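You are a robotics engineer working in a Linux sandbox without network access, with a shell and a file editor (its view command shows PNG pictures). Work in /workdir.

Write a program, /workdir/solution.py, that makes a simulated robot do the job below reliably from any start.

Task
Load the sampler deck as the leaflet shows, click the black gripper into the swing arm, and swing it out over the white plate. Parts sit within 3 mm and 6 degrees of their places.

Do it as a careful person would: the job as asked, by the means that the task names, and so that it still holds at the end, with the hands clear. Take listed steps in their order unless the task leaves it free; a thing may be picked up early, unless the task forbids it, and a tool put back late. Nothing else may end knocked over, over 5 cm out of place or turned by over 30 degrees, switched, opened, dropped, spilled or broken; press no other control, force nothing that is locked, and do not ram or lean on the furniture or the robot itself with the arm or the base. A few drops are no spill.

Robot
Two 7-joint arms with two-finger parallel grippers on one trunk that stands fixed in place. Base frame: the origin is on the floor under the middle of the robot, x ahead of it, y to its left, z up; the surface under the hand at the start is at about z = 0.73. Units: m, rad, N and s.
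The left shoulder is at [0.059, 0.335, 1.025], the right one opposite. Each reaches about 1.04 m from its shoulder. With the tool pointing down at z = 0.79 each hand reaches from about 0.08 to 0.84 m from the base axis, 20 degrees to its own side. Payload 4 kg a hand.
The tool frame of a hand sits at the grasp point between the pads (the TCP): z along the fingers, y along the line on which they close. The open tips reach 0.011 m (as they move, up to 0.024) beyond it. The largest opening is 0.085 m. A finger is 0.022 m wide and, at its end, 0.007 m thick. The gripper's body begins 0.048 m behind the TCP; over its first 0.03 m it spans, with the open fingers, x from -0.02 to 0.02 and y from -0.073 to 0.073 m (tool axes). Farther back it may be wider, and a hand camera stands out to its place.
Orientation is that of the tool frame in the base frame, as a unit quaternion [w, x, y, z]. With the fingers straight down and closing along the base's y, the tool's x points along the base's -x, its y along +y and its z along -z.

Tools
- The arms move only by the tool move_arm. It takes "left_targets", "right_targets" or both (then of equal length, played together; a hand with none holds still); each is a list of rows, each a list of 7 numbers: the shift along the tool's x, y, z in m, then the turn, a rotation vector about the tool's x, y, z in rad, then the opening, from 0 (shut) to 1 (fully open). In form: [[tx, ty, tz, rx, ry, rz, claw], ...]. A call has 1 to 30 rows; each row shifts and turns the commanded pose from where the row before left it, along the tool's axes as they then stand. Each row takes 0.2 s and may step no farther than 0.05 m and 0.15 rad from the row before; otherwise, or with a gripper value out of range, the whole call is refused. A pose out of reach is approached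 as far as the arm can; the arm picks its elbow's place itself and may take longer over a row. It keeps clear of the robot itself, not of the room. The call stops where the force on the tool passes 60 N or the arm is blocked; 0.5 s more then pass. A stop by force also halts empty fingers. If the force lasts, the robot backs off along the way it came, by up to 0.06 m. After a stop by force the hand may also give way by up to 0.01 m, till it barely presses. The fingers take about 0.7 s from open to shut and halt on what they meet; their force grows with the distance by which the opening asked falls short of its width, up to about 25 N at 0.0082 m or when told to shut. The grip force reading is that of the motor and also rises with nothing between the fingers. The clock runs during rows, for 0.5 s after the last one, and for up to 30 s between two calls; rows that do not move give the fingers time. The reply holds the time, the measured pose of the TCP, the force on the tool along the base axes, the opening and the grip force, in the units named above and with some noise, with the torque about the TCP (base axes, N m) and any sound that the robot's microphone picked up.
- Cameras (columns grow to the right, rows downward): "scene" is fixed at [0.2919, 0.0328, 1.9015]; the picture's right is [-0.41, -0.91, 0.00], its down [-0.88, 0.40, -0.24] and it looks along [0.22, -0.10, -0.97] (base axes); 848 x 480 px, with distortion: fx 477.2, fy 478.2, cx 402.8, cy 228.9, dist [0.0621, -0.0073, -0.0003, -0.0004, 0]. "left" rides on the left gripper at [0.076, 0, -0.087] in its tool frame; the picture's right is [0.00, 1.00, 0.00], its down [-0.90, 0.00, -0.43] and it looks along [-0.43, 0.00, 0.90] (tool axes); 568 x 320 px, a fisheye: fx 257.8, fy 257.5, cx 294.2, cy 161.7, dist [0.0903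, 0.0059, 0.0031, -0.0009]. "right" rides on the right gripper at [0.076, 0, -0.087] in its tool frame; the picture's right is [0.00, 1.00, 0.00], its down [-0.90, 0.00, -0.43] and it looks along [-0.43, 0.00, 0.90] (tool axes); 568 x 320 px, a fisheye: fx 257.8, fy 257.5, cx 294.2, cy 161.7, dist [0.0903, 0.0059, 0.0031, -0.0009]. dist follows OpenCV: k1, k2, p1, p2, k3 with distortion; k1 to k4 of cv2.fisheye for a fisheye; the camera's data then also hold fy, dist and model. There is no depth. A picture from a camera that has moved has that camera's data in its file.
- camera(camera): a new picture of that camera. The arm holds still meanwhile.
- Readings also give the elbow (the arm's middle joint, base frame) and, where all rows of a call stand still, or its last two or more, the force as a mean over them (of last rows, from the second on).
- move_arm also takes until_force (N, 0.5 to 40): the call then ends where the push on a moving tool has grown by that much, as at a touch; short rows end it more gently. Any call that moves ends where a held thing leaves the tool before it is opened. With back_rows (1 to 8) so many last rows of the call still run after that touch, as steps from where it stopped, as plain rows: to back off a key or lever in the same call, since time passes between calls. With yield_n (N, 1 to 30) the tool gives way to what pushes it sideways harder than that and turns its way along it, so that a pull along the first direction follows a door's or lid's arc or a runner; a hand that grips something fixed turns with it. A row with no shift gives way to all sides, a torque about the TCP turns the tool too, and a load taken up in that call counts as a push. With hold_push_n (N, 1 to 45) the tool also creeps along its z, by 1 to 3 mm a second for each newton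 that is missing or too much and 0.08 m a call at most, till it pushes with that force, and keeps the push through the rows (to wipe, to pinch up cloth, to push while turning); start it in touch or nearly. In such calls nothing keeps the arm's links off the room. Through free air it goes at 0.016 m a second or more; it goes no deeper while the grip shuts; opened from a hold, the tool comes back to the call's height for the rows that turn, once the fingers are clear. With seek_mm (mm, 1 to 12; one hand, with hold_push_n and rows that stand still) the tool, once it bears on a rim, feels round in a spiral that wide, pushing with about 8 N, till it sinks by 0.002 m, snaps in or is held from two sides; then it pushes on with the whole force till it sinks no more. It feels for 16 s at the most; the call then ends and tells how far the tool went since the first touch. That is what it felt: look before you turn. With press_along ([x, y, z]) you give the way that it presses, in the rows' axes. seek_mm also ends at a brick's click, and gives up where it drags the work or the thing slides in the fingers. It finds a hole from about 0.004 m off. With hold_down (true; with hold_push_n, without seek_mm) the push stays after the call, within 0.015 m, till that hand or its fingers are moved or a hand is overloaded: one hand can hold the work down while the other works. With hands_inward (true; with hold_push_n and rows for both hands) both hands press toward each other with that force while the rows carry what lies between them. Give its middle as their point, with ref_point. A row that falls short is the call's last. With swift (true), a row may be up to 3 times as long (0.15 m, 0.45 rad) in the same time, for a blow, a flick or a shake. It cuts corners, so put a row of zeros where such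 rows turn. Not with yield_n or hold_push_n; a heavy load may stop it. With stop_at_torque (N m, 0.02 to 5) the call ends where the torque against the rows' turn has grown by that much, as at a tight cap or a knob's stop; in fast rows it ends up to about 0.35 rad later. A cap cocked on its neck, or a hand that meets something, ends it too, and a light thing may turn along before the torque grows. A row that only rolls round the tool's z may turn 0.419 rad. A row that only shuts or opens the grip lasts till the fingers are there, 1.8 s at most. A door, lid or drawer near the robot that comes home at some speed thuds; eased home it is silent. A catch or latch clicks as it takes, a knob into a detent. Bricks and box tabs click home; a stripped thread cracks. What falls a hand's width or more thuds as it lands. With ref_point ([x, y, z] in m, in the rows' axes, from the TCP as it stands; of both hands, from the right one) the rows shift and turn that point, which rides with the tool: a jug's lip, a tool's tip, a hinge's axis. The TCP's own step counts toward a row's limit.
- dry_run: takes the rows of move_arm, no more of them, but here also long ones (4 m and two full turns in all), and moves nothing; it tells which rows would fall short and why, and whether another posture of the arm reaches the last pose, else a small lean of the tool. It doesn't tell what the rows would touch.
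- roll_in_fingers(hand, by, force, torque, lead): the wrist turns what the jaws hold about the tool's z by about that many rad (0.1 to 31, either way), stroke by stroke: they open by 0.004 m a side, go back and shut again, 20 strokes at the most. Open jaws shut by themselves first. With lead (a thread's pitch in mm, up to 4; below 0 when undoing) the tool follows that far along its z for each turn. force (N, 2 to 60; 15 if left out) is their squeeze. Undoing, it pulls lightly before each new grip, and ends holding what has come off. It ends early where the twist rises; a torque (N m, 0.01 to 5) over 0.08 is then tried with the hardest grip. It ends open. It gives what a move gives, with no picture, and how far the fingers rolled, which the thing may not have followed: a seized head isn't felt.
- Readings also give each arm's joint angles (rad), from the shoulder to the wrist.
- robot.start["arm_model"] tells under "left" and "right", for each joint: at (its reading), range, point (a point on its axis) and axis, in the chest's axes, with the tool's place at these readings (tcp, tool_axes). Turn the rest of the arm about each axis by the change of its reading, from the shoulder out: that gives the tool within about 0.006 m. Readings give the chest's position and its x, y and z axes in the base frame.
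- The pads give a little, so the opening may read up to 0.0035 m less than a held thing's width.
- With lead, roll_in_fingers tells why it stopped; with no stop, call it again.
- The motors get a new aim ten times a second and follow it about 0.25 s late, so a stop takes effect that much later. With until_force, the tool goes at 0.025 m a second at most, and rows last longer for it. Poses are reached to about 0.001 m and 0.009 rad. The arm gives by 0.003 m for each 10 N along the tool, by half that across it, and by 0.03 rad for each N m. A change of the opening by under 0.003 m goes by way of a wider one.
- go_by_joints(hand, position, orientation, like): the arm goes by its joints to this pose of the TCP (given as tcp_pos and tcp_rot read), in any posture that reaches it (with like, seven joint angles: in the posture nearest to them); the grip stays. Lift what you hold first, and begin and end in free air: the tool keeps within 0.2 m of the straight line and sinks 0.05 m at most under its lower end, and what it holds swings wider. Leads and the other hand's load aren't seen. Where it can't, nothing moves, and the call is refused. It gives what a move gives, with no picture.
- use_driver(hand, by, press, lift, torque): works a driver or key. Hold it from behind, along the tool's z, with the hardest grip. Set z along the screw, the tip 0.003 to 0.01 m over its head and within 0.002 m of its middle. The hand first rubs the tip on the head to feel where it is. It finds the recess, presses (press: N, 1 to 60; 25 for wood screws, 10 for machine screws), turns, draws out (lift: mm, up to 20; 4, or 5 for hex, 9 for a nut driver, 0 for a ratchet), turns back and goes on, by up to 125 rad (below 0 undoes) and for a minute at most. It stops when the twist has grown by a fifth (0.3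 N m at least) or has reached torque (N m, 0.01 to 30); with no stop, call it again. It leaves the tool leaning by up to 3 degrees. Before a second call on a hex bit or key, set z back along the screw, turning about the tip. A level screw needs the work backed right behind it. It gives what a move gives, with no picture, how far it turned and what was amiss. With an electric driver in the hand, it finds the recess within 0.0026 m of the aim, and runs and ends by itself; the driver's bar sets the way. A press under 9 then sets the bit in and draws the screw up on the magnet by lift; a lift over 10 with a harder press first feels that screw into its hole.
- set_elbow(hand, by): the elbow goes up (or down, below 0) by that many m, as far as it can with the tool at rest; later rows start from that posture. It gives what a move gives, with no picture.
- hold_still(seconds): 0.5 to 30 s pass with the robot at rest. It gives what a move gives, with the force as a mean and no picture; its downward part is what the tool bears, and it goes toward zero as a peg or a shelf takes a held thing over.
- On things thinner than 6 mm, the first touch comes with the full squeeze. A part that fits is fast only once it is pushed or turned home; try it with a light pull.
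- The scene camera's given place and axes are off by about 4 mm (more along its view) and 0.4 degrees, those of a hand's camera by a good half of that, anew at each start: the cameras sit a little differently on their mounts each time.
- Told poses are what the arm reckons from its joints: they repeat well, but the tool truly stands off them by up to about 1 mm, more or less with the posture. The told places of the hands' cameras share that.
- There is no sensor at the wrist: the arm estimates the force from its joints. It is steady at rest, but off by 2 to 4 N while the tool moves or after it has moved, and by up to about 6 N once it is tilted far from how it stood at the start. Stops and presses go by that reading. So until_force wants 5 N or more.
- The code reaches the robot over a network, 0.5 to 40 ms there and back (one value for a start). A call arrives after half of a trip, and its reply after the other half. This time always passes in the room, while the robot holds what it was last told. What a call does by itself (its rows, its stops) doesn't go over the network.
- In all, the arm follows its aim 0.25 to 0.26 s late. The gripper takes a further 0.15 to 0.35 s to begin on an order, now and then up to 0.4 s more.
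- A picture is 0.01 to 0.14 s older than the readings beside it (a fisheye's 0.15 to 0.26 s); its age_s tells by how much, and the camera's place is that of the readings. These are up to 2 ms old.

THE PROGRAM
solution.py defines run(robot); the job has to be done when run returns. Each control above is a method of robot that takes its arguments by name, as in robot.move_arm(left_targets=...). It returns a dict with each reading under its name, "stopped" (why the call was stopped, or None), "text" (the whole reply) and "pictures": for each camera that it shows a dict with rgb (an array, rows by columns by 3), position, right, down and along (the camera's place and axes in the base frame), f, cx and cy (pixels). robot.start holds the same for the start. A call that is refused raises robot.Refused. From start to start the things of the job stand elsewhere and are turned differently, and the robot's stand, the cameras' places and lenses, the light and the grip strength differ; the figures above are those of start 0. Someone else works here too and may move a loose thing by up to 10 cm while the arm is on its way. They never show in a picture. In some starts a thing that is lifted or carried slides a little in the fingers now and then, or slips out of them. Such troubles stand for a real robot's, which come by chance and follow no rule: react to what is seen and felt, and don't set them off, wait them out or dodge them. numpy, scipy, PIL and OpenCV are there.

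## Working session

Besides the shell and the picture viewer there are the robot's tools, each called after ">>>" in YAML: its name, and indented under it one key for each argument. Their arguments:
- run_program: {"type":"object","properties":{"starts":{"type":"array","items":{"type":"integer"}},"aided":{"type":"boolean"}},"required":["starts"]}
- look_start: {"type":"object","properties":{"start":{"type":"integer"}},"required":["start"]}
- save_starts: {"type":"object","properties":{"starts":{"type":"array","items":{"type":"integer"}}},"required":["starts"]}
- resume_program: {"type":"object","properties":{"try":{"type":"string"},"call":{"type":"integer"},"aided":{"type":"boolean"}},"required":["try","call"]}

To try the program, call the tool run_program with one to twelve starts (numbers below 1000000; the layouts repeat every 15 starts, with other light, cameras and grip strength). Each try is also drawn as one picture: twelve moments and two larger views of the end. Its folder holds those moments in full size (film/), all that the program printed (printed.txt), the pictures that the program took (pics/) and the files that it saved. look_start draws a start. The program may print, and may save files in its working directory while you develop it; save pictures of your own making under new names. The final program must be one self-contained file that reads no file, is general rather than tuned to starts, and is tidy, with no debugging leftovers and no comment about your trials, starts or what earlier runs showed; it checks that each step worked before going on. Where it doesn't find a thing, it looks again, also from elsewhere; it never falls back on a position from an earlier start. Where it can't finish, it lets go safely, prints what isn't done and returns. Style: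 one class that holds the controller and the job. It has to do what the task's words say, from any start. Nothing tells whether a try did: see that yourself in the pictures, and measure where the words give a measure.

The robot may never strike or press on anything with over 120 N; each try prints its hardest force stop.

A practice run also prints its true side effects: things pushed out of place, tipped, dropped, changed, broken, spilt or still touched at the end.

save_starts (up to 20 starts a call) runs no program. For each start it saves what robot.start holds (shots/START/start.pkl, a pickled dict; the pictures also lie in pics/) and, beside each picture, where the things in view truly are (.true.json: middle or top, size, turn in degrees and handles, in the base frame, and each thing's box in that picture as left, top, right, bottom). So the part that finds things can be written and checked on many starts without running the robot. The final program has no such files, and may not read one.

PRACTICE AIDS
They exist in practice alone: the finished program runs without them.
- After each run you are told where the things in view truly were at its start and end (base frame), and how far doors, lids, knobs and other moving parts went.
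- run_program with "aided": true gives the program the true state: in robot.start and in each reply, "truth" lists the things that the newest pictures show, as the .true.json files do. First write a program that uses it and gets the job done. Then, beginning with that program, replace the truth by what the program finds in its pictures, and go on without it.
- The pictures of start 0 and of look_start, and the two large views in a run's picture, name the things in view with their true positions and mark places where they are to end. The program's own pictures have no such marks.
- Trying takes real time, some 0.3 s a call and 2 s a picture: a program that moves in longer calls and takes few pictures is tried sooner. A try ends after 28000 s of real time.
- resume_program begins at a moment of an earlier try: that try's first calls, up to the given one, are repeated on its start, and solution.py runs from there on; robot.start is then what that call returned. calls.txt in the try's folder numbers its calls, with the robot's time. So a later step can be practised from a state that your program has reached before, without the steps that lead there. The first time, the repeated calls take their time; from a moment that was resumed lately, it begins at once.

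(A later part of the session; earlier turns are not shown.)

>>> resume_program:
  try: "039_start122"
  call: 256

```text
start 122: the program ran to its end; ended at 843 s after 104 calls; force stops 0; side effects: none; picture: runs/040_start122/film.png
truly, at the start (base frame, m): tip rack middle [0.372, -0.025, 0.757], turned -58.0 degrees; tube block middle [0.45, 0.284, 0.745], turned -14.0 degrees; blue trough middle [0.624, 0.201, 0.751], turned 94.0 degrees; orange trough middle [0.359, 0.107, 0.751], turned 99.0 degrees; assay plate middle [0.569, -0.402, 0.739], turned -155.0 degrees; plate cover middle [0.718, -0.366, 0.741], turned 117.0 degrees; dye vial middle [0.601, -0.27, 0.761], turned -124.0 degrees; waste cup middle [0.878, -0.356, 0.757], turned -150.0 degrees; red cryo tube middle [0.619, 0.264, 0.762], turned -170.0 degrees; yellow cryo tube middle [0.669, 0.288, 0.762], turned 115.0 degrees; green cryo tube middle [0.797, 0.356, 0.762], turned -89.0 degrees; purple cryo tube middle [0.447, 0.149, 0.762], turned 66.0 degrees; plate gripper middle [0.468, -0.243, 0.782], turned -142.0 degrees; swing arm middle [0.655, -0.2, 0.849], turned to 0.0 degrees (shut 0.0, open 90.0); cryo tube stand middle [0.74, 0.225, 0.742], turned -90.0 degrees; deck leaflet middle [0.844, -0.068, 0.863], turned -90.0 degrees
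truly, at the end (base frame, m): tip rack middle [0.545, 0.075, 0.769], turned 90.0 degrees; tube block middle [0.545, 0.007, 0.757], turned 90.0 degrees; blue trough middle [0.545, -0.05, 0.763], turned -90.0 degrees; orange trough middle [0.545, -0.102, 0.763], turned 90.0 degrees; assay plate middle [0.545, -0.175, 0.751], turned -90.0 degrees; plate cover middle [0.546, -0.174, 0.763], turned 90.0 degrees; dye vial middle [0.647, -0.02, 0.773], turned -154.0 degrees; waste cup middle [0.647, 0.065, 0.77], turned -165.0 degrees; red cryo tube middle [0.504, 0.007, 0.778], turned -65.0 degrees; yellow cryo tube middle [0.532, 0.007, 0.778], turned 115.0 degrees; green cryo tube middle [0.559, 0.007, 0.778], turned -90.0 degrees; purple cryo tube middle [0.585, 0.007, 0.778], turned -9.0 degrees; plate gripper middle [0.56, -0.175, 0.832], turned 0.0 degrees; blue fitting middle [0.361, 0.518, 0.736], turned 0.0 degrees; roller middle [0.495, -0.543, 0.742], turned -90.0 degrees; roller middle [0.495, -0.585, 0.742], turned -90.0 degrees
truly, parts that move: swing arm turns from 0 (shut) to 90 (open) degrees: 0 at the start, 0 to 90 on the way, 90 at the end
Setback with the black gripper: stopped in row 10 (left hand): the held thing left the tool; the commanded pose is now the measured one.
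The deck is loaded and the gripper is swung out over the plate.
```

```bash
cd /workdir && cat runs/040_start122/log.txt | grep -v inspect | cut -c1-220
```

```text
[12 596s] astray black gripper m 0.61 [648.0, -311.2, 774.4] up -0.28 
[12 596s] ===== black gripper right w 0.014 turn -90 RELAY lean 116 cost 9.1 [30.0, 30.0]
[14 621s] take  v7 [0.1, 0.0, 0.0] [0.0, -0.0, -0.2] agr 0.49 m 0.49 n206 
[17 628s] grip F[2.5, 0.1, 3.1] op0.0139 g29.4
[18 628s] held  v8 [0.2, -0.0, 0.4] [0.0, -0.2, -0.2] agr 0.57 m 0.57 n133 
[21 638s] held  v9 [0.0, 0.2, -0.4] [0.1, -0.0, 0.0] agr 0.49 m 0.49 n131 
[21 638s] align [-0.8, -1.2, -1.6, 2.1, -5.1, -4.3] reg [-0.9, 0.4, 1.2] [0.0, 0.0, -0.0]
[23 642s] seat [0.5, 1.0, 1.2, -0.0, -0.9, -1.6] F[2.0, -1.9, 2.8] op0.0139 g28.5
[25 644s] held  v10 [0.1, -0.1, 0.1] [-0.0, -0.1, -0.1] agr 0.54 m 0.54 n132 
[25 644s] note above seat 0.00019499494716723742
[27 649s] ===== black gripper left w 0.034 turn -90 RELAY lean 68 cost 4.8 [50.0, 50.0]
[30 657s] take  v11 [-0.5, 0.0, 0.0] [0.0, -0.0, -0.3] agr 0.61 m 0.61 n175 
[33 664s] grip F[1.3, -1.2, 0.1] op0.034 g29.0
[34 664s] held  v12 [-0.4, 0.2, -1.4] [0.0, 0.3, -0.2] agr 0.60 m 0.60 n148 
[36 665s]     STOP stopped in row 10 (left hand): the held thing left the tool; the commanded pose is now the measured one
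[36 668s] note black gripper SETBACK stopped in row 10 (left hand): the held thing left the tool; the commanded pose is now the measured one
[44 683s] astray black gripper m 0.65 [347.4, 163.0, 774.4] up -0.28 
[44 683s] ===== black gripper left w 0.034 turn -90 RELAY lean 68 cost 6.4 [50.0, 50.0]
[46 704s] take  v16 [-0.8, -0.0, 0.0] [-0.0, -0.0, -0.4] agr 0.67 m 0.67 n175 
[49 710s] grip F[1.5, -0.7, 0.3] op0.034 g28.6
[50 710s] held  v17 [-0.4, 0.3, -1.7] [0.1, 0.5, 0.0] agr 0.63 m 0.63 n148 
[53 718s] held  v18 [-0.1, 0.5, -0.2] [0.0, 0.0, -0.1] agr 0.60 m 0.60 n148 
[53 718s] align [0.2, -0.2, -1.4, -2.7, 2.5, 3.5] reg [0.5, -0.8, 1.1] [0.1, 0.0, -0.2]
[55 722s] seat [-0.5, 0.9, 0.1, -8.0, -6.0, 3.6] F[1.3, -2.2, 1.1] op0.034 g28.6
[57 723s] held  v19 [0.5, -0.1, -0.2] [-0.0, 0.1, 0.0] agr 0.57 m 0.57 n148 
[57 723s] note above seat 0.0007642441481165996
[65 740s] astray black gripper m 0.72 [344.2, 0.8, 730.0] up 1.00 
[65 740s] ===== black gripper right w 0.034 turn 0 final lean -0 cost 0.7 [50.0, 50.0]
[68 762s] take  v23 [0.5, 0.7, 0.0] [0.0, 0.0, 0.0] agr 0.73 m 0.73 n175 
[71 769s] grip F[1.1, -0.5, 2.1] op0.034 g29.1
[72 769s] held  v24 [0.7, 0.1, 0.3] [0.2, -0.3, -0.0] agr 0.69 m 0.69 n131 
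[76 780s] held  v25 [0.2, 0.2, 6.1] [-0.1, 0.1, -0.0] agr 0.56 m 0.56 n137 
[76 780s] align [0.4, -0.8, 6.2, -1.4, 4.1, 0.6] reg [-0.4, 0.9, 0.6] [-0.2, 0.0, -0.2]
[78 782s]     HEARD snap
[78 782s]     move_arm ['heard: snap']
[79 786s] seat [-0.4, -1.3, 1.6, -1.5, 1.6, -6.2] F[0.4, -2.1, 1.5] op0.034 g28.5
[81 788s] held  v26 [-0.4, 0.2, -0.1] [0.0, -0.1, 0.0] agr 0.57 m 0.57 n136 
[81 788s] note above seat 0.001913083093887047
[90 806s] note swing 0.8387248062893222 right
[94 820s] grip F[0.6, -0.4, 3.4] op0.0228 g28.5
[95 820s]     HEARD click
[95 820s]     move_arm ['heard: click']
[95 824s] grip F[1.3, -7.9, 2.5] op0.0228 g29.0
[103 840s] note swing left -0.7336645838922738
```

View /workdir/runs/040_start122/film.png

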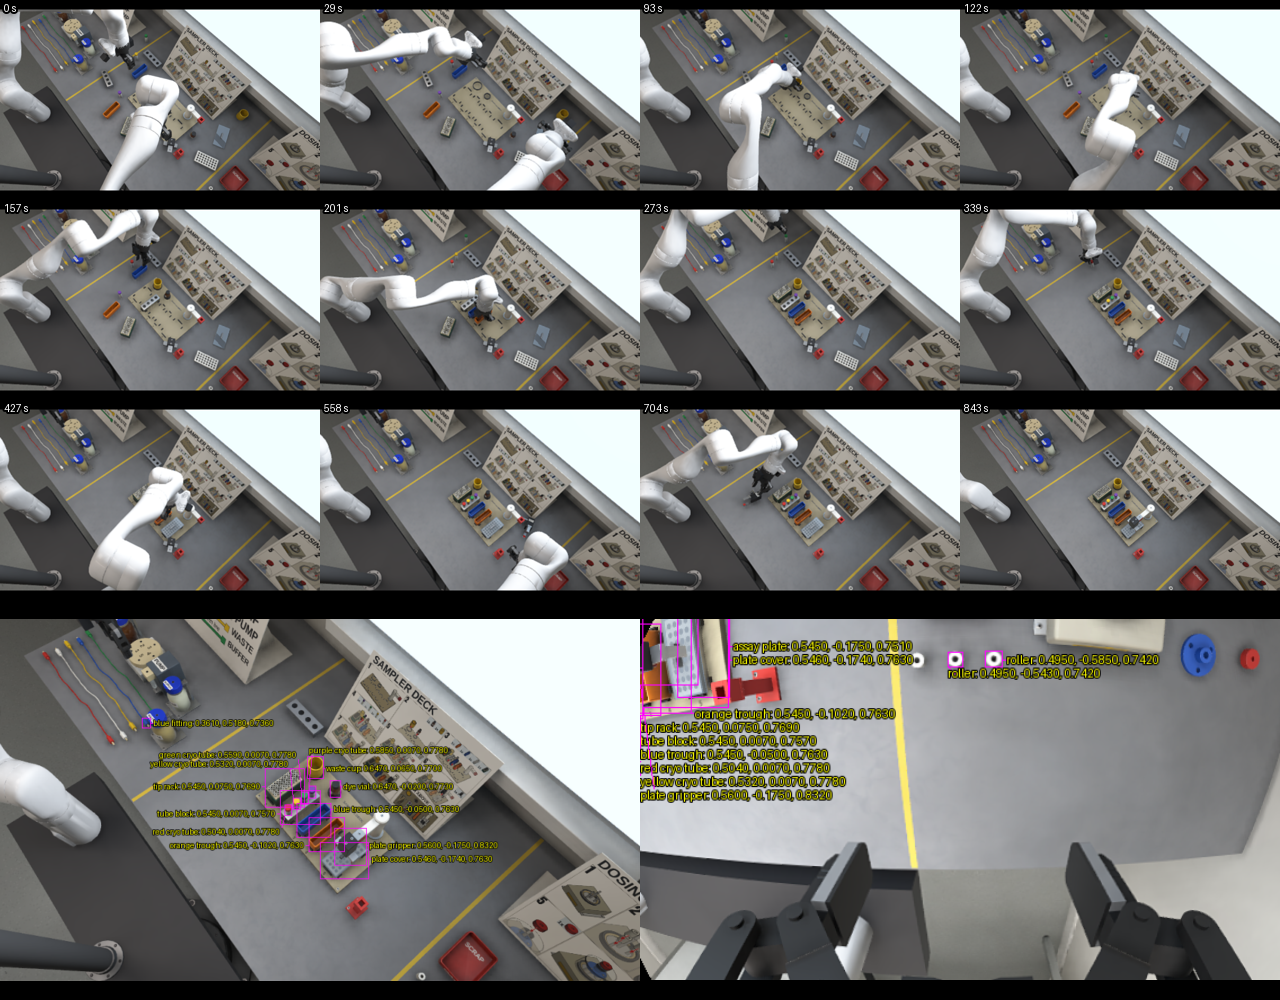

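```bash
cd /workdir && for r in 036_start103 036_start101 036_start106; do echo == $r; awk '/===== assay plate/{p=1} /===== black/{p=0} p' runs/$r/log.txt | cut -c1-200; done; for f in runs/039_start118 runs/039_start123 runs/035_start103; do cat $f/printed.txt; done
```

```text
== 036_start103
[169 309s] ===== assay plate right w 0.054 turn 0 final lean -0 cost 3.0 [70.0, 70.0]
[173 318s] take  v57 [-0.1, -0.4, 0.0] [0.0, 0.0, 0.0] agr 0.83 m 0.83 n364 TRUE-est [0, 0, 0] tilt 0
[176 324s] grip F[0.5, 2.3, -1.8] op0.054 g30.8
[177 324s] held  v58 [0.1, -0.1, 0.6] [-0.0, -0.3, -0.1] agr 0.48 m 0.48 n338 TRUE-est [0, 1, 0] tilt 0
[181 336s] held  v59 [-0.0, 0.6, -0.4] [0.0, 0.1, -0.1] agr 0.59 m 0.59 n338 TRUE-est [0, -1, 0] tilt 0
[181 336s] align [-0.1, 0.3, -1.2, -3.1, 8.4, -2.6] reg [0.2, -0.8, 1.2] [-0.1, 0.4, 0.0]
[184 340s] seat [0.3, -0.2, 1.2, 1.1, -2.4, 2.6] F[0.9, -0.4, 3.3] op0.054 g30.9
[187 345s] inspect assay pla v60 [-0.5, -0.1, 1.4] [-0.2, 0.4, -0.1] agr 0.96 m 0.96 n351 TRUE-est [1, 0, -2] tilt 0
[187 345s] ===== plate cover right w 0.008 turn 0 final lean 10 cost 4.0 [24.0, 24.0]
[191 356s] take  v61 [-0.4, 0.1, 0.0] [0.0, 0.0, -0.1] agr 0.59 m 0.57 n94 TRUE-est [0, 0, 0] tilt 0
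[194 362s] grip F[1.7, 2.9, 0.2] op0.0081 g30.9
[195 362s] held  v62 [-0.2, 0.6, -0.1] [-0.0, 0.2, 0.1] agr 0.71 m 0.50 n71 TRUE-est [1, 0, 0] tilt 0
[198 369s] held  v63 [-0.1, -0.3, 0.1] [0.1, -0.0, -0.0] agr 0.75 m 0.71 n71 TRUE-est [1, 0, -1] tilt 0
[198 369s] align [-1.1, -0.8, -0.6, 6.7, 3.4, 2.6] reg [0.1, 0.4, 1.4] [-0.2, 0.1, -0.0]
[201 373s] seat [1.0, 0.2, 4.5, -4.7, -1.4, -2.4] F[1.2, 1.2, 9.9] op0.0081 g30.7
[203 375s] held  v64 [-0.3, 0.0, -0.0] [0.0, -0.0, 0.0] agr 0.54 m 0.52 n73 TRUE-est [1, 0, -1] tilt 4
[203 375s] note above seat 0.004218370670923233
[206 377s] held  v65 [2.2, -0.1, -0.4] [0.0, -5.0, -0.0] agr 0.80 m 0.76 n69 TRUE-est [1, 0, 0] tilt 4
[206 377s] align [-1.8, -0.6, -3.0, -5.4, 88.7, 5.2] reg [0.1, 0.3, 1.2] [-0.2, 0.1, -0.0]
[208 379s] held  v66 [-0.1, 0.2, -0.1] [-0.0, -0.0, -0.0] agr 0.80 m 0.76 n69 TRUE-est [1, 0, -1] tilt 1
[208 379s] align [0.1, -0.3, 0.4, 6.0, -2.2, -1.4] reg [0.0, 0.5, 1.4] [-0.2, 0.1, -0.1]
[211 384s] seat [0.9, -0.6, 9.1, -6.0, 0.2, -2.6] F[-0.4, 1.5, 2.3] op0.0081 g30.6
[213 385s] held  v67 [0.0, -0.2, -0.1] [0.0, -0.0, -0.0] agr 0.77 m 0.71 n74 TRUE-est [1, 0, 0] tilt 0
[213 385s] note above seat 0.009030863664730049
[214 386s] note plate cover SETBACK it jams
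[217 398s] held  v68 [-0.9, 0.3, 4.0] [-0.0, 0.0, -0.0] agr 0.65 m 0.62 n74 TRUE-est [1, -1, -1] tilt 1
[217 398s] align [0.6, -0.7, 5.5, 2.6, -5.1, -5.2] reg [-1.0, -0.2, 0.0] [0.2, 0.1, -0.0]
[220 403s] seat [0.3, -0.2, -0.4, 1.9, 4.3, -1.6] F[-2.6, 0.8, 8.3] op0.0081 g30.9
[231 428s] astray plate cover m 0.59 [345.5, -0.7, 729.4] up 1.00 TRUE-est [1, 0, 1] tilt 0
[231 428s] ===== plate cover left w 0.032 turn 90 final lean 20 cost 4.1 [48.0, 48.0]
[234 439s] take  v72 [-0.4, 0.8, 0.0] [0.0, 0.0, -0.1] agr 0.69 m 0.67 n112 TRUE-est [1, -1, 1] tilt 0
[237 445s] grip F[1.7, -0.7, 2.6] op0.0321 g31.1
[238 445s] held  v73 [-1.0, 1.4, 0.5] [-0.0, -0.1, -0.1] agr 0.64 m 0.61 n96 TRUE-est [2, -2, 0] tilt 0
[241 453s] held  v74 [-0.1, -0.3, -0.5] [0.0, -0.0, 0.0] agr 0.78 m 0.74 n94 TRUE-est [2, -2, 0] tilt 1
[241 453s] align [-1.1, 1.5, 0.3, -4.2, 8.2, 0.7] reg [1.0, -0.8, 0.4] [0.0, 0.2, 0.0]
[243 456s] seat [1.0, -0.8, 4.9, -5.9, -5.7, -7.9] F[0.4, -0.5, 7.7] op0.0321 g30.9
[245 458s] held  v75 [0.1, 0.3, -0.5] [-0.1, -0.0, 0.1] agr 0.63 m 0.44 n93 TRUE-est [2, -3, 0] tilt 2
[245 458s] note above seat 0.006153339184082118
[248 460s] held  v76 [0.1, 0.1, -0.3] [-0.1, -0.0, 0.1] agr 0.66 m 0.62 n94 TRUE-est [1, -3, 0] tilt 2
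[248 460s] align [-0.6, 0.0, -0.7, -3.2, -1.6, 3.5] reg [1.1, -0.7, 0.4] [-0.1, 0.2, 0.0]
[251 465s] seat [-0.0, 0.2, 1.3, -5.5, -1.4, -5.0] F[-1.0, -2.1, 4.6] op0.0321 g31.0
[254 469s] inspect plate cov v77 [-1.5, 1.0, 0.1] [-0.4, 0.6, 0.1] agr 0.83 m 0.58 n112 TRUE-est [1, -1, 0] tilt 0
[261 484s] inspect waste cup v80 [0.1, 0.5, 0.2] [0.5, 0.2, -0.0] agr 0.79 m 0.79 n155 TRUE-est [1, -1, 0] tilt 0
[261 484s] inspect dye vial v80 [-0.1, -0.1, -0.0] [-0.5, 0.6, -0.0] agr 0.74 m 0.66 n138 TRUE-est [0, 0, 0] tilt 0
[261 484s] inspect tube bloc v80 [-0.7, -0.0, -0.8] [-1.3, 0.5, -0.2] agr 0.71 m 0.71 n306 TRUE-est [1, 0, 1] tilt 0
[261 484s] inspect blue trou v80 [0.2, 0.3, 0.0] [0.2, 0.1, -0.1] agr 0.71 m 0.70 n450 TRUE-est [0, -1, -1] tilt 0
[261 484s] inspect orange tr v80 [0.6, -0.1, 0.4] [-0.3, -0.4, 0.1] agr 0.69 m 0.68 n450 TRUE-est [0, -1, -1] tilt 0
[261 484s] inspect tip rack v80 [-0.0, 0.5, 0.2] [0.7, 0.9, 0.1] agr 0.58 m 0.58 n1190 TRUE-est [0, -1, 0] tilt 0
[261 484s] inspect purple tu v80 [0.4, 0.8, -0.8] [0.2, -0.3, 0.0] agr 0.71 m 0.61 n141 TRUE-est [0, 0, -1] tilt 0
[261 484s] inspect green tub v80 [1.0, -0.1, -0.4] [0.1, -0.2, 0.0] agr 0.75 m 0.75 n140 TRUE-est [1, -1, -1] tilt 0
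[261 484s] inspect yellow tu v80 [1.0, -0.2, 0.2] [0.1, 0.3, -0.0] agr 0.62 m 0.45 n145 TRUE-est [0, 0, -2] tilt 0
[261 484s] inspect red tube v80 [-0.5, -0.2, -0.3] [0.4, 0.1, 0.0] agr 0.76 m 0.76 n144 TRUE-est [1, -1, -1] tilt 0
[261 484s] inspect assay pla v80 [-0.5, -0.1, 0.3] [-0.7, 0.1, 0.0] agr 0.56 m 0.56 n1110 TRUE-est [1, 0, -1] tilt 0
[261 484s] inspect plate cov v80 [-0.8, 0.9, -0.6] [0.9, 1.2, -0.1] agr 0.74 m 0.53 n360 TRUE-est [1, 0, 1] tilt 0
== 036_start101
[185 360s] ===== assay plate right w 0.054 turn 0 final lean 10 cost 2.7 [70.0, 70.0]
[189 370s] take  v61 [-0.9, -0.2, 0.0] [0.0, 0.0, -0.3] agr 0.85 m 0.85 n342 TRUE-est [0, 1, 0] tilt 0
[192 376s] grip F[0.1, -1.7, 0.5] op0.054 g28.1
[193 376s] held  v62 [-0.4, 0.1, -0.5] [-0.0, -0.4, 0.1] agr 0.51 m 0.51 n321 TRUE-est [1, 1, 1] tilt 0
[196 382s] held  v63 [0.1, 0.0, 0.2] [-0.0, -0.0, -0.0] agr 0.48 m 0.48 n321 TRUE-est [0, 0, 1] tilt 1
[196 382s] align [-1.9, 0.2, -0.2, 2.6, -1.7, 8.1] reg [1.0, 0.2, 0.2] [-0.3, 0.3, -0.0]
[198 385s] seat [0.1, 0.0, 0.6, 1.4, -4.3, 2.3] F[-0.6, 0.1, 3.1] op0.054 g27.7
[201 390s] inspect assay pla v64 [-0.1, 0.0, 0.9] [0.1, -0.1, 0.1] agr 0.79 m 0.79 n342 TRUE-est [0, 0, -1] tilt 0
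[201 390s] ===== plate cover right w 0.008 turn 0 final lean 10 cost 4.0 [24.0, 24.0]
[203 394s] take  v65 [-0.9, 1.4, 0.0] [0.0, 0.0, 0.3] agr 0.70 m 0.67 n96 TRUE-est [1, 0, 0] tilt 0
[206 400s] grip F[-0.1, -1.7, -0.6] op0.0081 g27.4
[207 400s] held  v66 [-0.4, 0.2, -0.8] [-0.0, 0.2, -0.0] agr 0.77 m 0.24 n68 TRUE-est [2, -1, 0] tilt 0
[210 404s] held  v67 [-0.0, -0.2, -0.1] [0.0, -0.0, 0.1] agr 0.76 m 0.24 n68 TRUE-est [2, 0, 0] tilt 0
[210 404s] align [-1.1, -0.1, -1.0, 0.1, 4.7, 5.2] reg [1.1, 0.2, 0.2] [-0.3, 0.3, 0.0]
[212 408s] seat [0.6, 0.5, 0.6, -2.1, -0.7, -1.4] F[-0.8, -0.9, 3.8] op0.0081 g28.0
[215 412s] inspect plate cov v68 [0.5, 0.0, -0.3] [-0.0, 0.7, -0.2] agr 0.77 m 0.55 n95 TRUE-est [0, 0, 0] tilt 0
[221 423s] inspect waste cup v71 [0.1, 0.5, 0.8] [0.6, -0.0, 0.0] agr 0.84 m 0.84 n151 TRUE-est [0, 0, 0] tilt 0
[221 423s] inspect dye vial v71 [0.3, 0.9, 0.3] [0.6, 0.0, -0.0] agr 0.70 m 0.64 n138 TRUE-est [-1, 0, 0] tilt 0
[221 423s] inspect tube bloc v71 [0.2, -0.1, -0.4] [-0.9, 0.1, 0.0] agr 0.79 m 0.79 n296 TRUE-est [-1, 0, 0] tilt 0
[221 423s] inspect blue trou v71 [-0.1, 0.3, 0.0] [0.3, -0.1, -0.1] agr 0.78 m 0.77 n450 TRUE-est [0, 0, -1] tilt 0
[221 423s] inspect orange tr v71 [0.3, -0.3, 0.1] [-0.8, -0.1, 0.0] agr 0.78 m 0.77 n450 TRUE-est [-1, 1, -1] tilt 0
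[221 423s] inspect tip rack v71 [-0.1, 0.6, 0.2] [0.8, 0.3, 0.0] agr 0.74 m 0.74 n1193 TRUE-est [0, 0, 0] tilt 0
[221 423s] inspect purple tu v71 [-0.1, 0.2, -0.8] [-0.1, -0.5, -0.0] agr 0.81 m 0.81 n141 TRUE-est [-1, 1, -1] tilt 0
[221 423s] inspect green tub v71 [0.7, 0.0, -0.6] [-0.1, 0.1, -0.0] agr 0.80 m 0.79 n136 TRUE-est [0, 0, -1] tilt 0
[221 423s] inspect yellow tu v71 [-0.0, 1.0, -0.2] [0.4, 0.4, -0.0] agr 0.70 m 0.70 n142 TRUE-est [0, 0, -1] tilt 0
[221 423s] inspect red tube v71 [-0.2, -0.0, -0.5] [0.6, 0.1, -0.0] agr 0.85 m 0.85 n146 TRUE-est [0, 0, -1] tilt 0
[221 423s] inspect assay pla v71 [-0.0, -0.2, 0.0] [-0.3, -0.0, 0.2] agr 0.73 m 0.73 n1112 TRUE-est [0, 0, 0] tilt 0
[221 423s] inspect plate cov v71 [0.4, -0.3, 0.3] [-1.9, 0.4, 0.1] agr 0.71 m 0.51 n383 TRUE-est [0, 0, 0] tilt 0
== 036_start106
[174 338s] ===== assay plate right w 0.054 turn 0 final lean 10 cost 3.1 [70.0, 70.0]
[177 345s] take  v57 [-0.7, -1.4, 0.0] [0.0, 0.0, -0.1] agr 0.80 m 0.80 n342 TRUE-est [1, 1, 0] tilt 0
[180 352s] grip F[-0.2, 0.6, 0.3] op0.0541 g23.8
[181 352s] held  v58 [-0.3, 0.4, 0.3] [-0.0, 0.3, -0.0] agr 0.48 m 0.48 n320 TRUE-est [1, 0, 0] tilt 0
[184 358s] held  v59 [0.2, -0.2, -0.1] [-0.0, 0.1, -0.1] agr 0.48 m 0.48 n342 TRUE-est [1, 0, 0] tilt 0
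[184 358s] align [-0.5, 0.7, -1.0, -4.5, 0.6, 0.8] reg [0.9, -0.4, 1.6] [-0.1, 0.3, -0.0]
[186 361s] seat [0.0, 0.3, 1.1, -3.6, 1.3, -3.5] F[-1.2, 0.7, 2.5] op0.0541 g23.7
[189 365s] inspect assay pla v60 [0.1, -0.1, 1.2] [-0.1, -0.1, -0.4] agr 0.81 m 0.81 n342 TRUE-est [0, 1, -2] tilt 0
[189 365s] ===== plate cover right w 0.032 turn 90 final lean -0 cost 3.7 [48.0, 48.0]
[191 369s] take  v61 [-1.0, 0.3, 0.0] [0.0, 0.0, 0.3] agr 0.60 m 0.51 n128 TRUE-est [0, 0, 0] tilt 0
[194 376s] grip F[1.5, -0.2, 0.9] op0.032 g24.3
[195 376s] held  v62 [0.1, 0.7, -0.5] [-0.0, 0.1, 0.2] agr 0.46 m 0.43 n92 TRUE-est [1, 0, 0] tilt 0
[198 383s] held  v63 [0.0, -0.3, 0.2] [0.1, 0.0, -0.0] agr 0.63 m 0.60 n92 TRUE-est [1, 0, 0] tilt 0
[198 383s] align [1.8, -1.1, 0.8, -4.0, 2.4, 5.2] reg [-0.7, 0.5, 0.6] [-0.2, 0.0, -0.1]
[200 387s] seat [0.8, 0.1, 0.9, 1.2, 0.4, 0.5] F[0.3, 1.0, 3.1] op0.032 g23.6
[203 391s] inspect plate cov v64 [0.7, 0.2, 0.9] [0.6, 0.1, -0.1] agr 0.71 m 0.50 n128 TRUE-est [1, 1, -1] tilt 0
[209 400s] inspect waste cup v67 [0.1, 0.9, 0.5] [0.6, -0.1, 0.0] agr 0.87 m 0.87 n150 TRUE-est [0, 0, 0] tilt 0
[209 400s] inspect dye vial v67 [-0.1, -0.2, 0.4] [0.2, -0.2, 0.0] agr 0.72 m 0.72 n138 TRUE-est [0, 1, 0] tilt 0
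[209 400s] inspect tube bloc v67 [0.1, -0.0, -0.4] [-0.8, 0.0, -0.1] agr 0.77 m 0.77 n298 TRUE-est [0, 1, 0] tilt 0
[209 400s] inspect blue trou v67 [0.1, -0.0, 0.1] [-0.7, -0.1, -0.2] agr 0.75 m 0.74 n450 TRUE-est [0, 1, -1] tilt 0
[209 400s] inspect orange tr v67 [0.4, -0.4, -0.1] [-0.2, -0.1, 0.0] agr 0.80 m 0.79 n450 TRUE-est [0, 1, -1] tilt 0
[209 400s] inspect tip rack v67 [-0.4, 0.7, 0.0] [0.5, 0.1, 0.3] agr 0.77 m 0.77 n1192 TRUE-est [1, 0, 0] tilt 0
[209 400s] inspect purple tu v67 [0.1, 0.5, -0.9] [-0.3, 0.2, 0.0] agr 0.77 m 0.77 n140 TRUE-est [0, 1, 0] tilt 0
[209 400s] inspect green tub v67 [0.0, 0.3, -0.5] [0.2, -0.2, 0.0] agr 0.81 m 0.81 n139 TRUE-est [0, 0, -1] tilt 0
[209 400s] inspect yellow tu v67 [-0.6, 0.2, -0.5] [0.4, 0.1, -0.0] agr 0.74 m 0.74 n143 TRUE-est [0, 1, -1] tilt 0
[209 400s] inspect red tube v67 [0.3, 0.1, -0.3] [0.3, -0.0, 0.0] agr 0.85 m 0.85 n142 TRUE-est [0, 1, -1] tilt 0
[209 400s] inspect assay pla v67 [-0.0, -0.3, -0.2] [-0.1, -0.0, -0.4] agr 0.79 m 0.79 n1112 TRUE-est [0, 1, 0] tilt 0
[209 400s] inspect plate cov v67 [0.3, -0.4, 0.5] [-1.9, 0.4, -0.1] agr 0.74 m 0.52 n388 TRUE-est [1, 1, 0] tilt 0
Setback with the plate cover: it jams.
The deck is loaded and the gripper is swung out over the plate.
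Setback with the blue trough: stopped in row 10 (right hand): the held thing left the tool; the commanded pose is now the measured one.
Setback with the assay plate: it jams.
Setback with the plate cover: it jams.
The deck is loaded and the gripper is swung out over the plate.
Setback with the orange trough: the fingers met something.
Setback with the tip rack: the hand did not get through.
Setback with the tip rack: the hand did not get through.
The deck is loaded and the gripper is swung out over the plate.
```

```bash
cd /workdir && for f in runs/0[2-3]*/log.txt; do awk -v f=$f '/=====/{p=($0~/plate cover/); if(p){plan=$0;n=0}} p&&/ seat /{n++; if(n==1) print f, substr(plan,index(plan,"cover")+6), substr($0,index($0,"seat"),60)}' $f; done | cut -c6-200 | sed 's/\/log.txt//' | head -90
```

```text
021_start40 right w 0.032 turn 90 final lean 30 cost 4.8 [48.0, 48.0] seat [0.7, -0.0, 1.0, -3.1, 2.8, 0.1] F[3.3, -2.1, 5.6] op0.
021_start41 right w 0.008 turn 0 final lean 10 cost 4.0 [24.0, 24.0] seat [0.9, -0.0, 1.2, 2.7, -1.5, 5.0] F[-2.7, 0.0, 3.9] op0.
021_start45 right w 0.032 turn 90 final lean -10 cost 3.9 [48.0, 48.0] seat [0.6, -0.2, 1.0, 1.0, 1.2, 5.0] F[0.3, -0.5, 5.0] op0.0
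021_start46 right w 0.059 turn 0 final lean -0 cost 3.5 [75.0, 75.0] seat [0.3, 0.6, 1.8, -4.4, -0.8, 3.0] F[-3.2, 3.8, 5.8] op0.
021_start47 right w 0.032 turn 90 final lean -0 cost 3.7 [48.0, 48.0] seat [-0.6, 0.2, 1.2, 0.8, -1.0, 1.0] F[-3.3, -2.4, 4.9] op0
021_start48 right w 0.059 turn 0 final lean 10 cost 3.9 [75.0, 75.0] seat [0.7, 0.1, 2.4, 1.1, 0.3, -0.8] F[1.9, 0.5, 7.0] op0.05
026_start49 right w 0.032 turn 90 final lean 10 cost 5.9 [48.0, 48.0] seat [0.1, -0.2, 1.4, -0.6, 4.6, 3.5] F[-1.2, 0.7, 5.5] op0.
026_start50 right w 0.059 turn 0 final lean -0 cost 3.6 [75.0, 75.0] seat [0.3, 0.5, 9.0, 2.6, 3.4, -3.6] F[-0.2, 0.4, -1.7] op0.
026_start51 right w 0.032 turn 90 final lean 10 cost 3.8 [48.0, 48.0] seat [0.8, -0.1, 1.7, 1.7, 2.4, 1.7] F[-2.5, 0.8, -1.3] op0.
026_start52 right w 0.059 turn 0 final lean 10 cost 4.0 [75.0, 75.0] seat [0.1, -0.2, 1.6, 1.2, -8.1, -2.5] F[-2.2, 1.4, 7.1] op0
026_start53 right w 0.032 turn 90 final lean 10 cost 3.9 [48.0, 48.0] seat [0.4, 0.1, 1.3, -1.5, 2.2, -1.8] F[-0.4, 0.2, 4.8] op0.
026_start55 right w 0.032 turn 90 final lean 38 cost 4.9 [48.0, 48.0] seat [-0.6, 0.2, 1.1, -3.1, 2.9, -3.7] F[0.5, 2.6, 2.1] op0.
026_start56 right w 0.059 turn 0 final lean -0 cost 3.9 [75.0, 75.0] seat [-0.6, 0.5, 1.0, -3.6, 6.0, -6.6] F[-0.1, 0.3, 2.3] op0
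026_start57 right w 0.059 turn 0 final lean 10 cost 4.7 [75.0, 75.0] seat [0.3, -0.1, 9.1, 1.0, -2.0, -1.3] F[-1.1, -0.4, 2.2] op
026_start57 right w 0.059 turn 0 final lean -0 cost 3.7 [75.0, 75.0] seat [0.7, 0.3, 1.0, 3.1, -0.2, -0.3] F[-0.4, -1.8, 4.4] op0
026_start58 right w 0.059 turn 0 final lean -0 cost 3.7 [75.0, 75.0] seat [-0.1, 0.3, 0.5, 2.8, -2.2, -5.8] F[-1.7, -0.4, 4.9] op
026_start59 right w 0.032 turn 90 final lean 10 cost 3.8 [48.0, 48.0] seat [1.1, 0.1, 1.7, 3.0, -3.9, -3.4] F[0.0, -0.7, 5.3] op0.
026_start60 right w 0.032 turn 90 final lean -10 cost 3.9 [48.0, 48.0] seat [0.4, 0.2, 2.0, 7.7, -1.1, 3.9] F[-1.1, 1.8, 5.9] op0.0
028_start54 right w 0.032 turn 90 final lean -20 cost 4.1 [48.0, 48.0] seat [0.1, -0.2, 7.9, 4.1, 1.7, 1.8] F[-0.7, -0.1, 1.9] op0.
029_start11 right w 0.008 turn 0 final lean 10 cost 4.0 [24.0, 24.0] seat [0.6, 0.8, 1.0, 0.4, -2.8, 1.0] F[-1.8, 1.8, 5.0] op0.0
029_start49 right w 0.032 turn 90 final lean 10 cost 3.9 [48.0, 48.0] seat [0.6, 0.7, 0.9, -3.8, 1.6, -1.7] F[-1.2, -0.8, 5.2] op0
029_start61 right w 0.032 turn 90 final lean -0 cost 3.7 [48.0, 48.0] seat [1.3, 0.5, 1.5, 2.7, 2.7, -3.8] F[-3.1, -0.4, 3.7] op0.
029_start62 right w 0.032 turn 90 final lean -0 cost 3.8 [48.0, 48.0] seat [0.4, 0.5, 0.6, -1.6, 0.3, -0.4] F[-2.1, -1.9, 4.3] op0
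029_start63 right w 0.008 turn 0 final lean 20 cost 4.3 [24.0, 24.0] seat [-0.1, -0.5, 1.3, -3.1, 3.3, -3.7] F[2.8, -3.0, 2.1] op
029_start64 right w 0.008 turn 0 final lean 10 cost 3.9 [24.0, 24.0] seat [0.4, 0.1, 1.0, -1.0, -1.7, 1.8] F[-1.0, 0.1, 4.3] op0.
029_start65 right w 0.032 turn 90 final lean -0 cost 3.7 [48.0, 48.0] seat [0.7, 0.1, 1.7, -3.8, 1.7, -4.7] F[-2.3, -0.2, 4.4] op0
029_start66 right w 0.032 turn 90 final lean 10 cost 3.8 [48.0, 48.0] seat [0.6, 0.1, 1.0, 5.1, 1.8, 5.4] F[0.3, -0.9, 5.8] op0.03
029_start67 right w 0.032 turn 90 final lean -20 cost 4.2 [48.0, 48.0] seat [-0.2, -0.2, -0.3, 5.0, 3.8, 2.0] F[0.2, -0.8, 6.4] op0
029_start68 right w 0.032 turn 90 final lean 10 cost 3.9 [48.0, 48.0] seat [0.7, -0.2, 1.7, 0.6, -3.2, -0.1] F[-2.0, -1.7, 3.1] op
029_start69 right w 0.032 turn 90 final lean -20 cost 4.1 [48.0, 48.0] seat [0.7, 0.4, 9.6, -3.8, -2.5, -5.8] F[0.0, 0.0, 1.7] op0.
029_start70 right w 0.032 turn 90 final lean 30 cost 4.9 [48.0, 48.0] seat [-0.1, -0.3, 1.1, 3.5, 0.5, -0.8] F[0.8, -1.4, 2.8] op0
031_start61 left w 0.032 turn 90 final lean 38 cost 5.2 [48.0, 48.0] seat [0.4, -0.4, 7.3, -1.8, -2.1, -2.4] F[1.2, 1.2, 1.1] op0
031_start62 left w 0.032 turn 90 final lean 20 cost 4.5 [48.0, 48.0] seat [0.6, 0.4, 0.0, -1.2, -1.6, 2.0] F[-1.2, -1.1, 6.1] op0
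031_start66 right w 0.032 turn 90 final lean 10 cost 3.8 [48.0, 48.0] seat [0.5, 0.0, 0.4, -4.3, 0.5, -0.8] F[-1.2, -0.1, 2.8] op0
031_start70 right w 0.032 turn 90 final lean 30 cost 4.9 [48.0, 48.0] seat [-0.4, -0.5, 0.8, -2.5, 1.7, -1.5] F[1.5, -2.6, 3.1] op
032_start71 right w 0.008 turn 0 final lean 10 cost 4.0 [24.0, 24.0] seat [-0.6, -0.2, 1.0, 1.5, 8.5, 0.3] F[1.0, 0.0, 0.7] op0.0
032_start72 right w 0.032 turn 90 final lean -0 cost 3.7 [48.0, 48.0] seat [0.0, -0.5, 5.2, -3.1, -6.3, 4.5] F[-1.8, 0.0, 0.4] op0
032_start73 right w 0.008 turn 0 final lean 10 cost 4.0 [24.0, 24.0] seat [1.3, 0.7, 3.4, -0.9, 2.4, 2.2] F[1.2, 1.3, 0.2] op0.00
032_start73 right w 0.008 turn 0 final lean 10 cost 4.0 [24.0, 24.0] seat [0.9, -0.9, 0.5, -3.9, -1.7, 2.2] F[1.6, 0.2, 1.1] op0.
032_start74 right w 0.032 turn 90 final lean 10 cost 3.8 [48.0, 48.0] seat [1.0, 0.5, 0.0, -0.1, -0.5, 2.8] F[-0.2, -1.1, 1.8] op0
032_start75 right w 0.032 turn 90 final lean -0 cost 4.8 [48.0, 48.0] seat [1.0, -0.4, 0.7, 0.6, -3.8, 4.0] F[-2.5, -1.9, 1.6] op0
032_start76 right w 0.032 turn 90 final lean -0 cost 3.7 [48.0, 48.0] seat [0.3, -0.1, 0.8, 3.5, 0.9, 3.1] F[0.5, 1.1, 3.1] op0.03
032_start77 right w 0.032 turn 90 final lean -0 cost 3.7 [48.0, 48.0] seat [0.6, 0.1, 1.5, -1.2, -0.2, 2.1] F[2.5, 0.3, 0.9] op0.0
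032_start78 right w 0.008 turn 0 final lean 20 cost 4.4 [24.0, 24.0] seat [0.3, 0.3, 0.3, 5.1, 1.0, 1.3] F[-0.3, -0.4, 2.0] op0.0
033_start62 right w 0.008 turn 0 final lean 10 cost 5.9 [24.0, 24.0] seat [-0.2, -0.1, 1.4, 1.5, 0.7, -2.4] F[-1.9, 0.6, 4.2] op0
033_start64 right w 0.008 turn 0 RELAY lean -10 cost 3.2 [24.0, 24.0] seat [0.4, 0.9, 0.2, 0.0, 1.6, 6.0] F[-2.7, 0.3, 3.4] op0.00
033_start64 right w 0.032 turn 90 final lean -0 cost 3.7 [48.0, 48.0] seat [0.7, 0.2, 7.2, -0.7, -4.7, -1.7] F[0.6, 0.7, 0.2] op0.
033_start66 right w 0.032 turn 90 final lean 10 cost 3.8 [48.0, 48.0] seat [0.4, 0.3, 0.5, -5.4, 2.0, -3.4] F[-0.8, 0.9, 4.1] op0.
033_start67 left w 0.032 turn 90 final lean 10 cost 4.1 [48.0, 48.0] seat [-0.0, -0.4, 1.6, -0.9, 8.7, -3.2] F[0.0, 0.4, 1.0] op0
033_start70 right w 0.032 turn 90 final lean 30 cost 4.9 [48.0, 48.0] seat [0.3, 0.0, 1.0, 1.7, 0.6, -0.1] F[0.9, -0.8, 3.8] op0.0
034_start61 right w 0.032 turn 90 final lean -0 cost 3.7 [48.0, 48.0] seat [0.1, 0.1, 0.1, -0.5, 2.5, 2.7] F[-0.9, -1.2, 2.2] op0.
034_start62 right w 0.032 turn 90 RELAY lean 10 cost 4.3 [48.0, 48.0] seat [0.5, 0.2, 0.9, 1.1, 3.2, -2.5] F[-2.2, 0.1, 2.9] op0.0
034_start62 right w 0.032 turn 90 final lean -10 cost 3.9 [48.0, 48.0] seat [-0.0, 0.1, 1.6, -0.1, -0.0, -8.9] F[-2.2, -1.9, 4.1] o
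034_start63 right w 0.008 turn 0 final lean 20 cost 4.4 [24.0, 24.0] seat [1.2, 0.6, 4.7, 3.9, 2.7, 3.8] F[-0.3, -1.3, 10.3] op0.
034_start63 left w 0.032 turn 90 final lean 20 cost 4.2 [48.0, 48.0] seat [0.3, -0.5, 0.4, 2.9, -2.1, -2.8] F[1.1, -2.1, 1.9] op0
034_start63 left w 0.032 turn 90 final lean -20 cost 5.2 [48.0, 48.0] seat [0.9, -0.5, 8.1, 1.4, 1.5, -3.1] F[-0.2, 1.3, 8.7] op0.
034_start64 right w 0.032 turn 90 final lean -0 cost 3.9 [48.0, 48.0] seat [-0.5, -0.0, 0.6, 5.5, 10.3, -1.2] F[-0.6, 0.2, 5.1] op
034_start65 right w 0.032 turn 90 final lean -0 cost 3.7 [48.0, 48.0] seat [0.4, 0.1, 10.6, 1.0, -0.4, 3.1] F[-1.6, 0.3, 2.4] op0.
034_start67 right w 0.032 turn 90 final lean -20 cost 4.2 [48.0, 48.0] seat [-0.1, -1.2, 0.9, -6.3, 2.2, 3.4] F[-1.5, 1.6, 3.5] op0
036_start101 right w 0.008 turn 0 final lean 10 cost 4.0 [24.0, 24.0] seat [0.6, 0.5, 0.6, -2.1, -0.7, -1.4] F[-0.8, -0.9, 3.8] op
036_start103 right w 0.008 turn 0 final lean 10 cost 4.0 [24.0, 24.0] seat [1.0, 0.2, 4.5, -4.7, -1.4, -2.4] F[1.2, 1.2, 9.9] op0.
036_start103 left w 0.032 turn 90 final lean 20 cost 4.1 [48.0, 48.0] seat [1.0, -0.8, 4.9, -5.9, -5.7, -7.9] F[0.4, -0.5, 7.7] op
036_start106 right w 0.032 turn 90 final lean -0 cost 3.7 [48.0, 48.0] seat [0.8, 0.1, 0.9, 1.2, 0.4, 0.5] F[0.3, 1.0, 3.1] op0.032
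```

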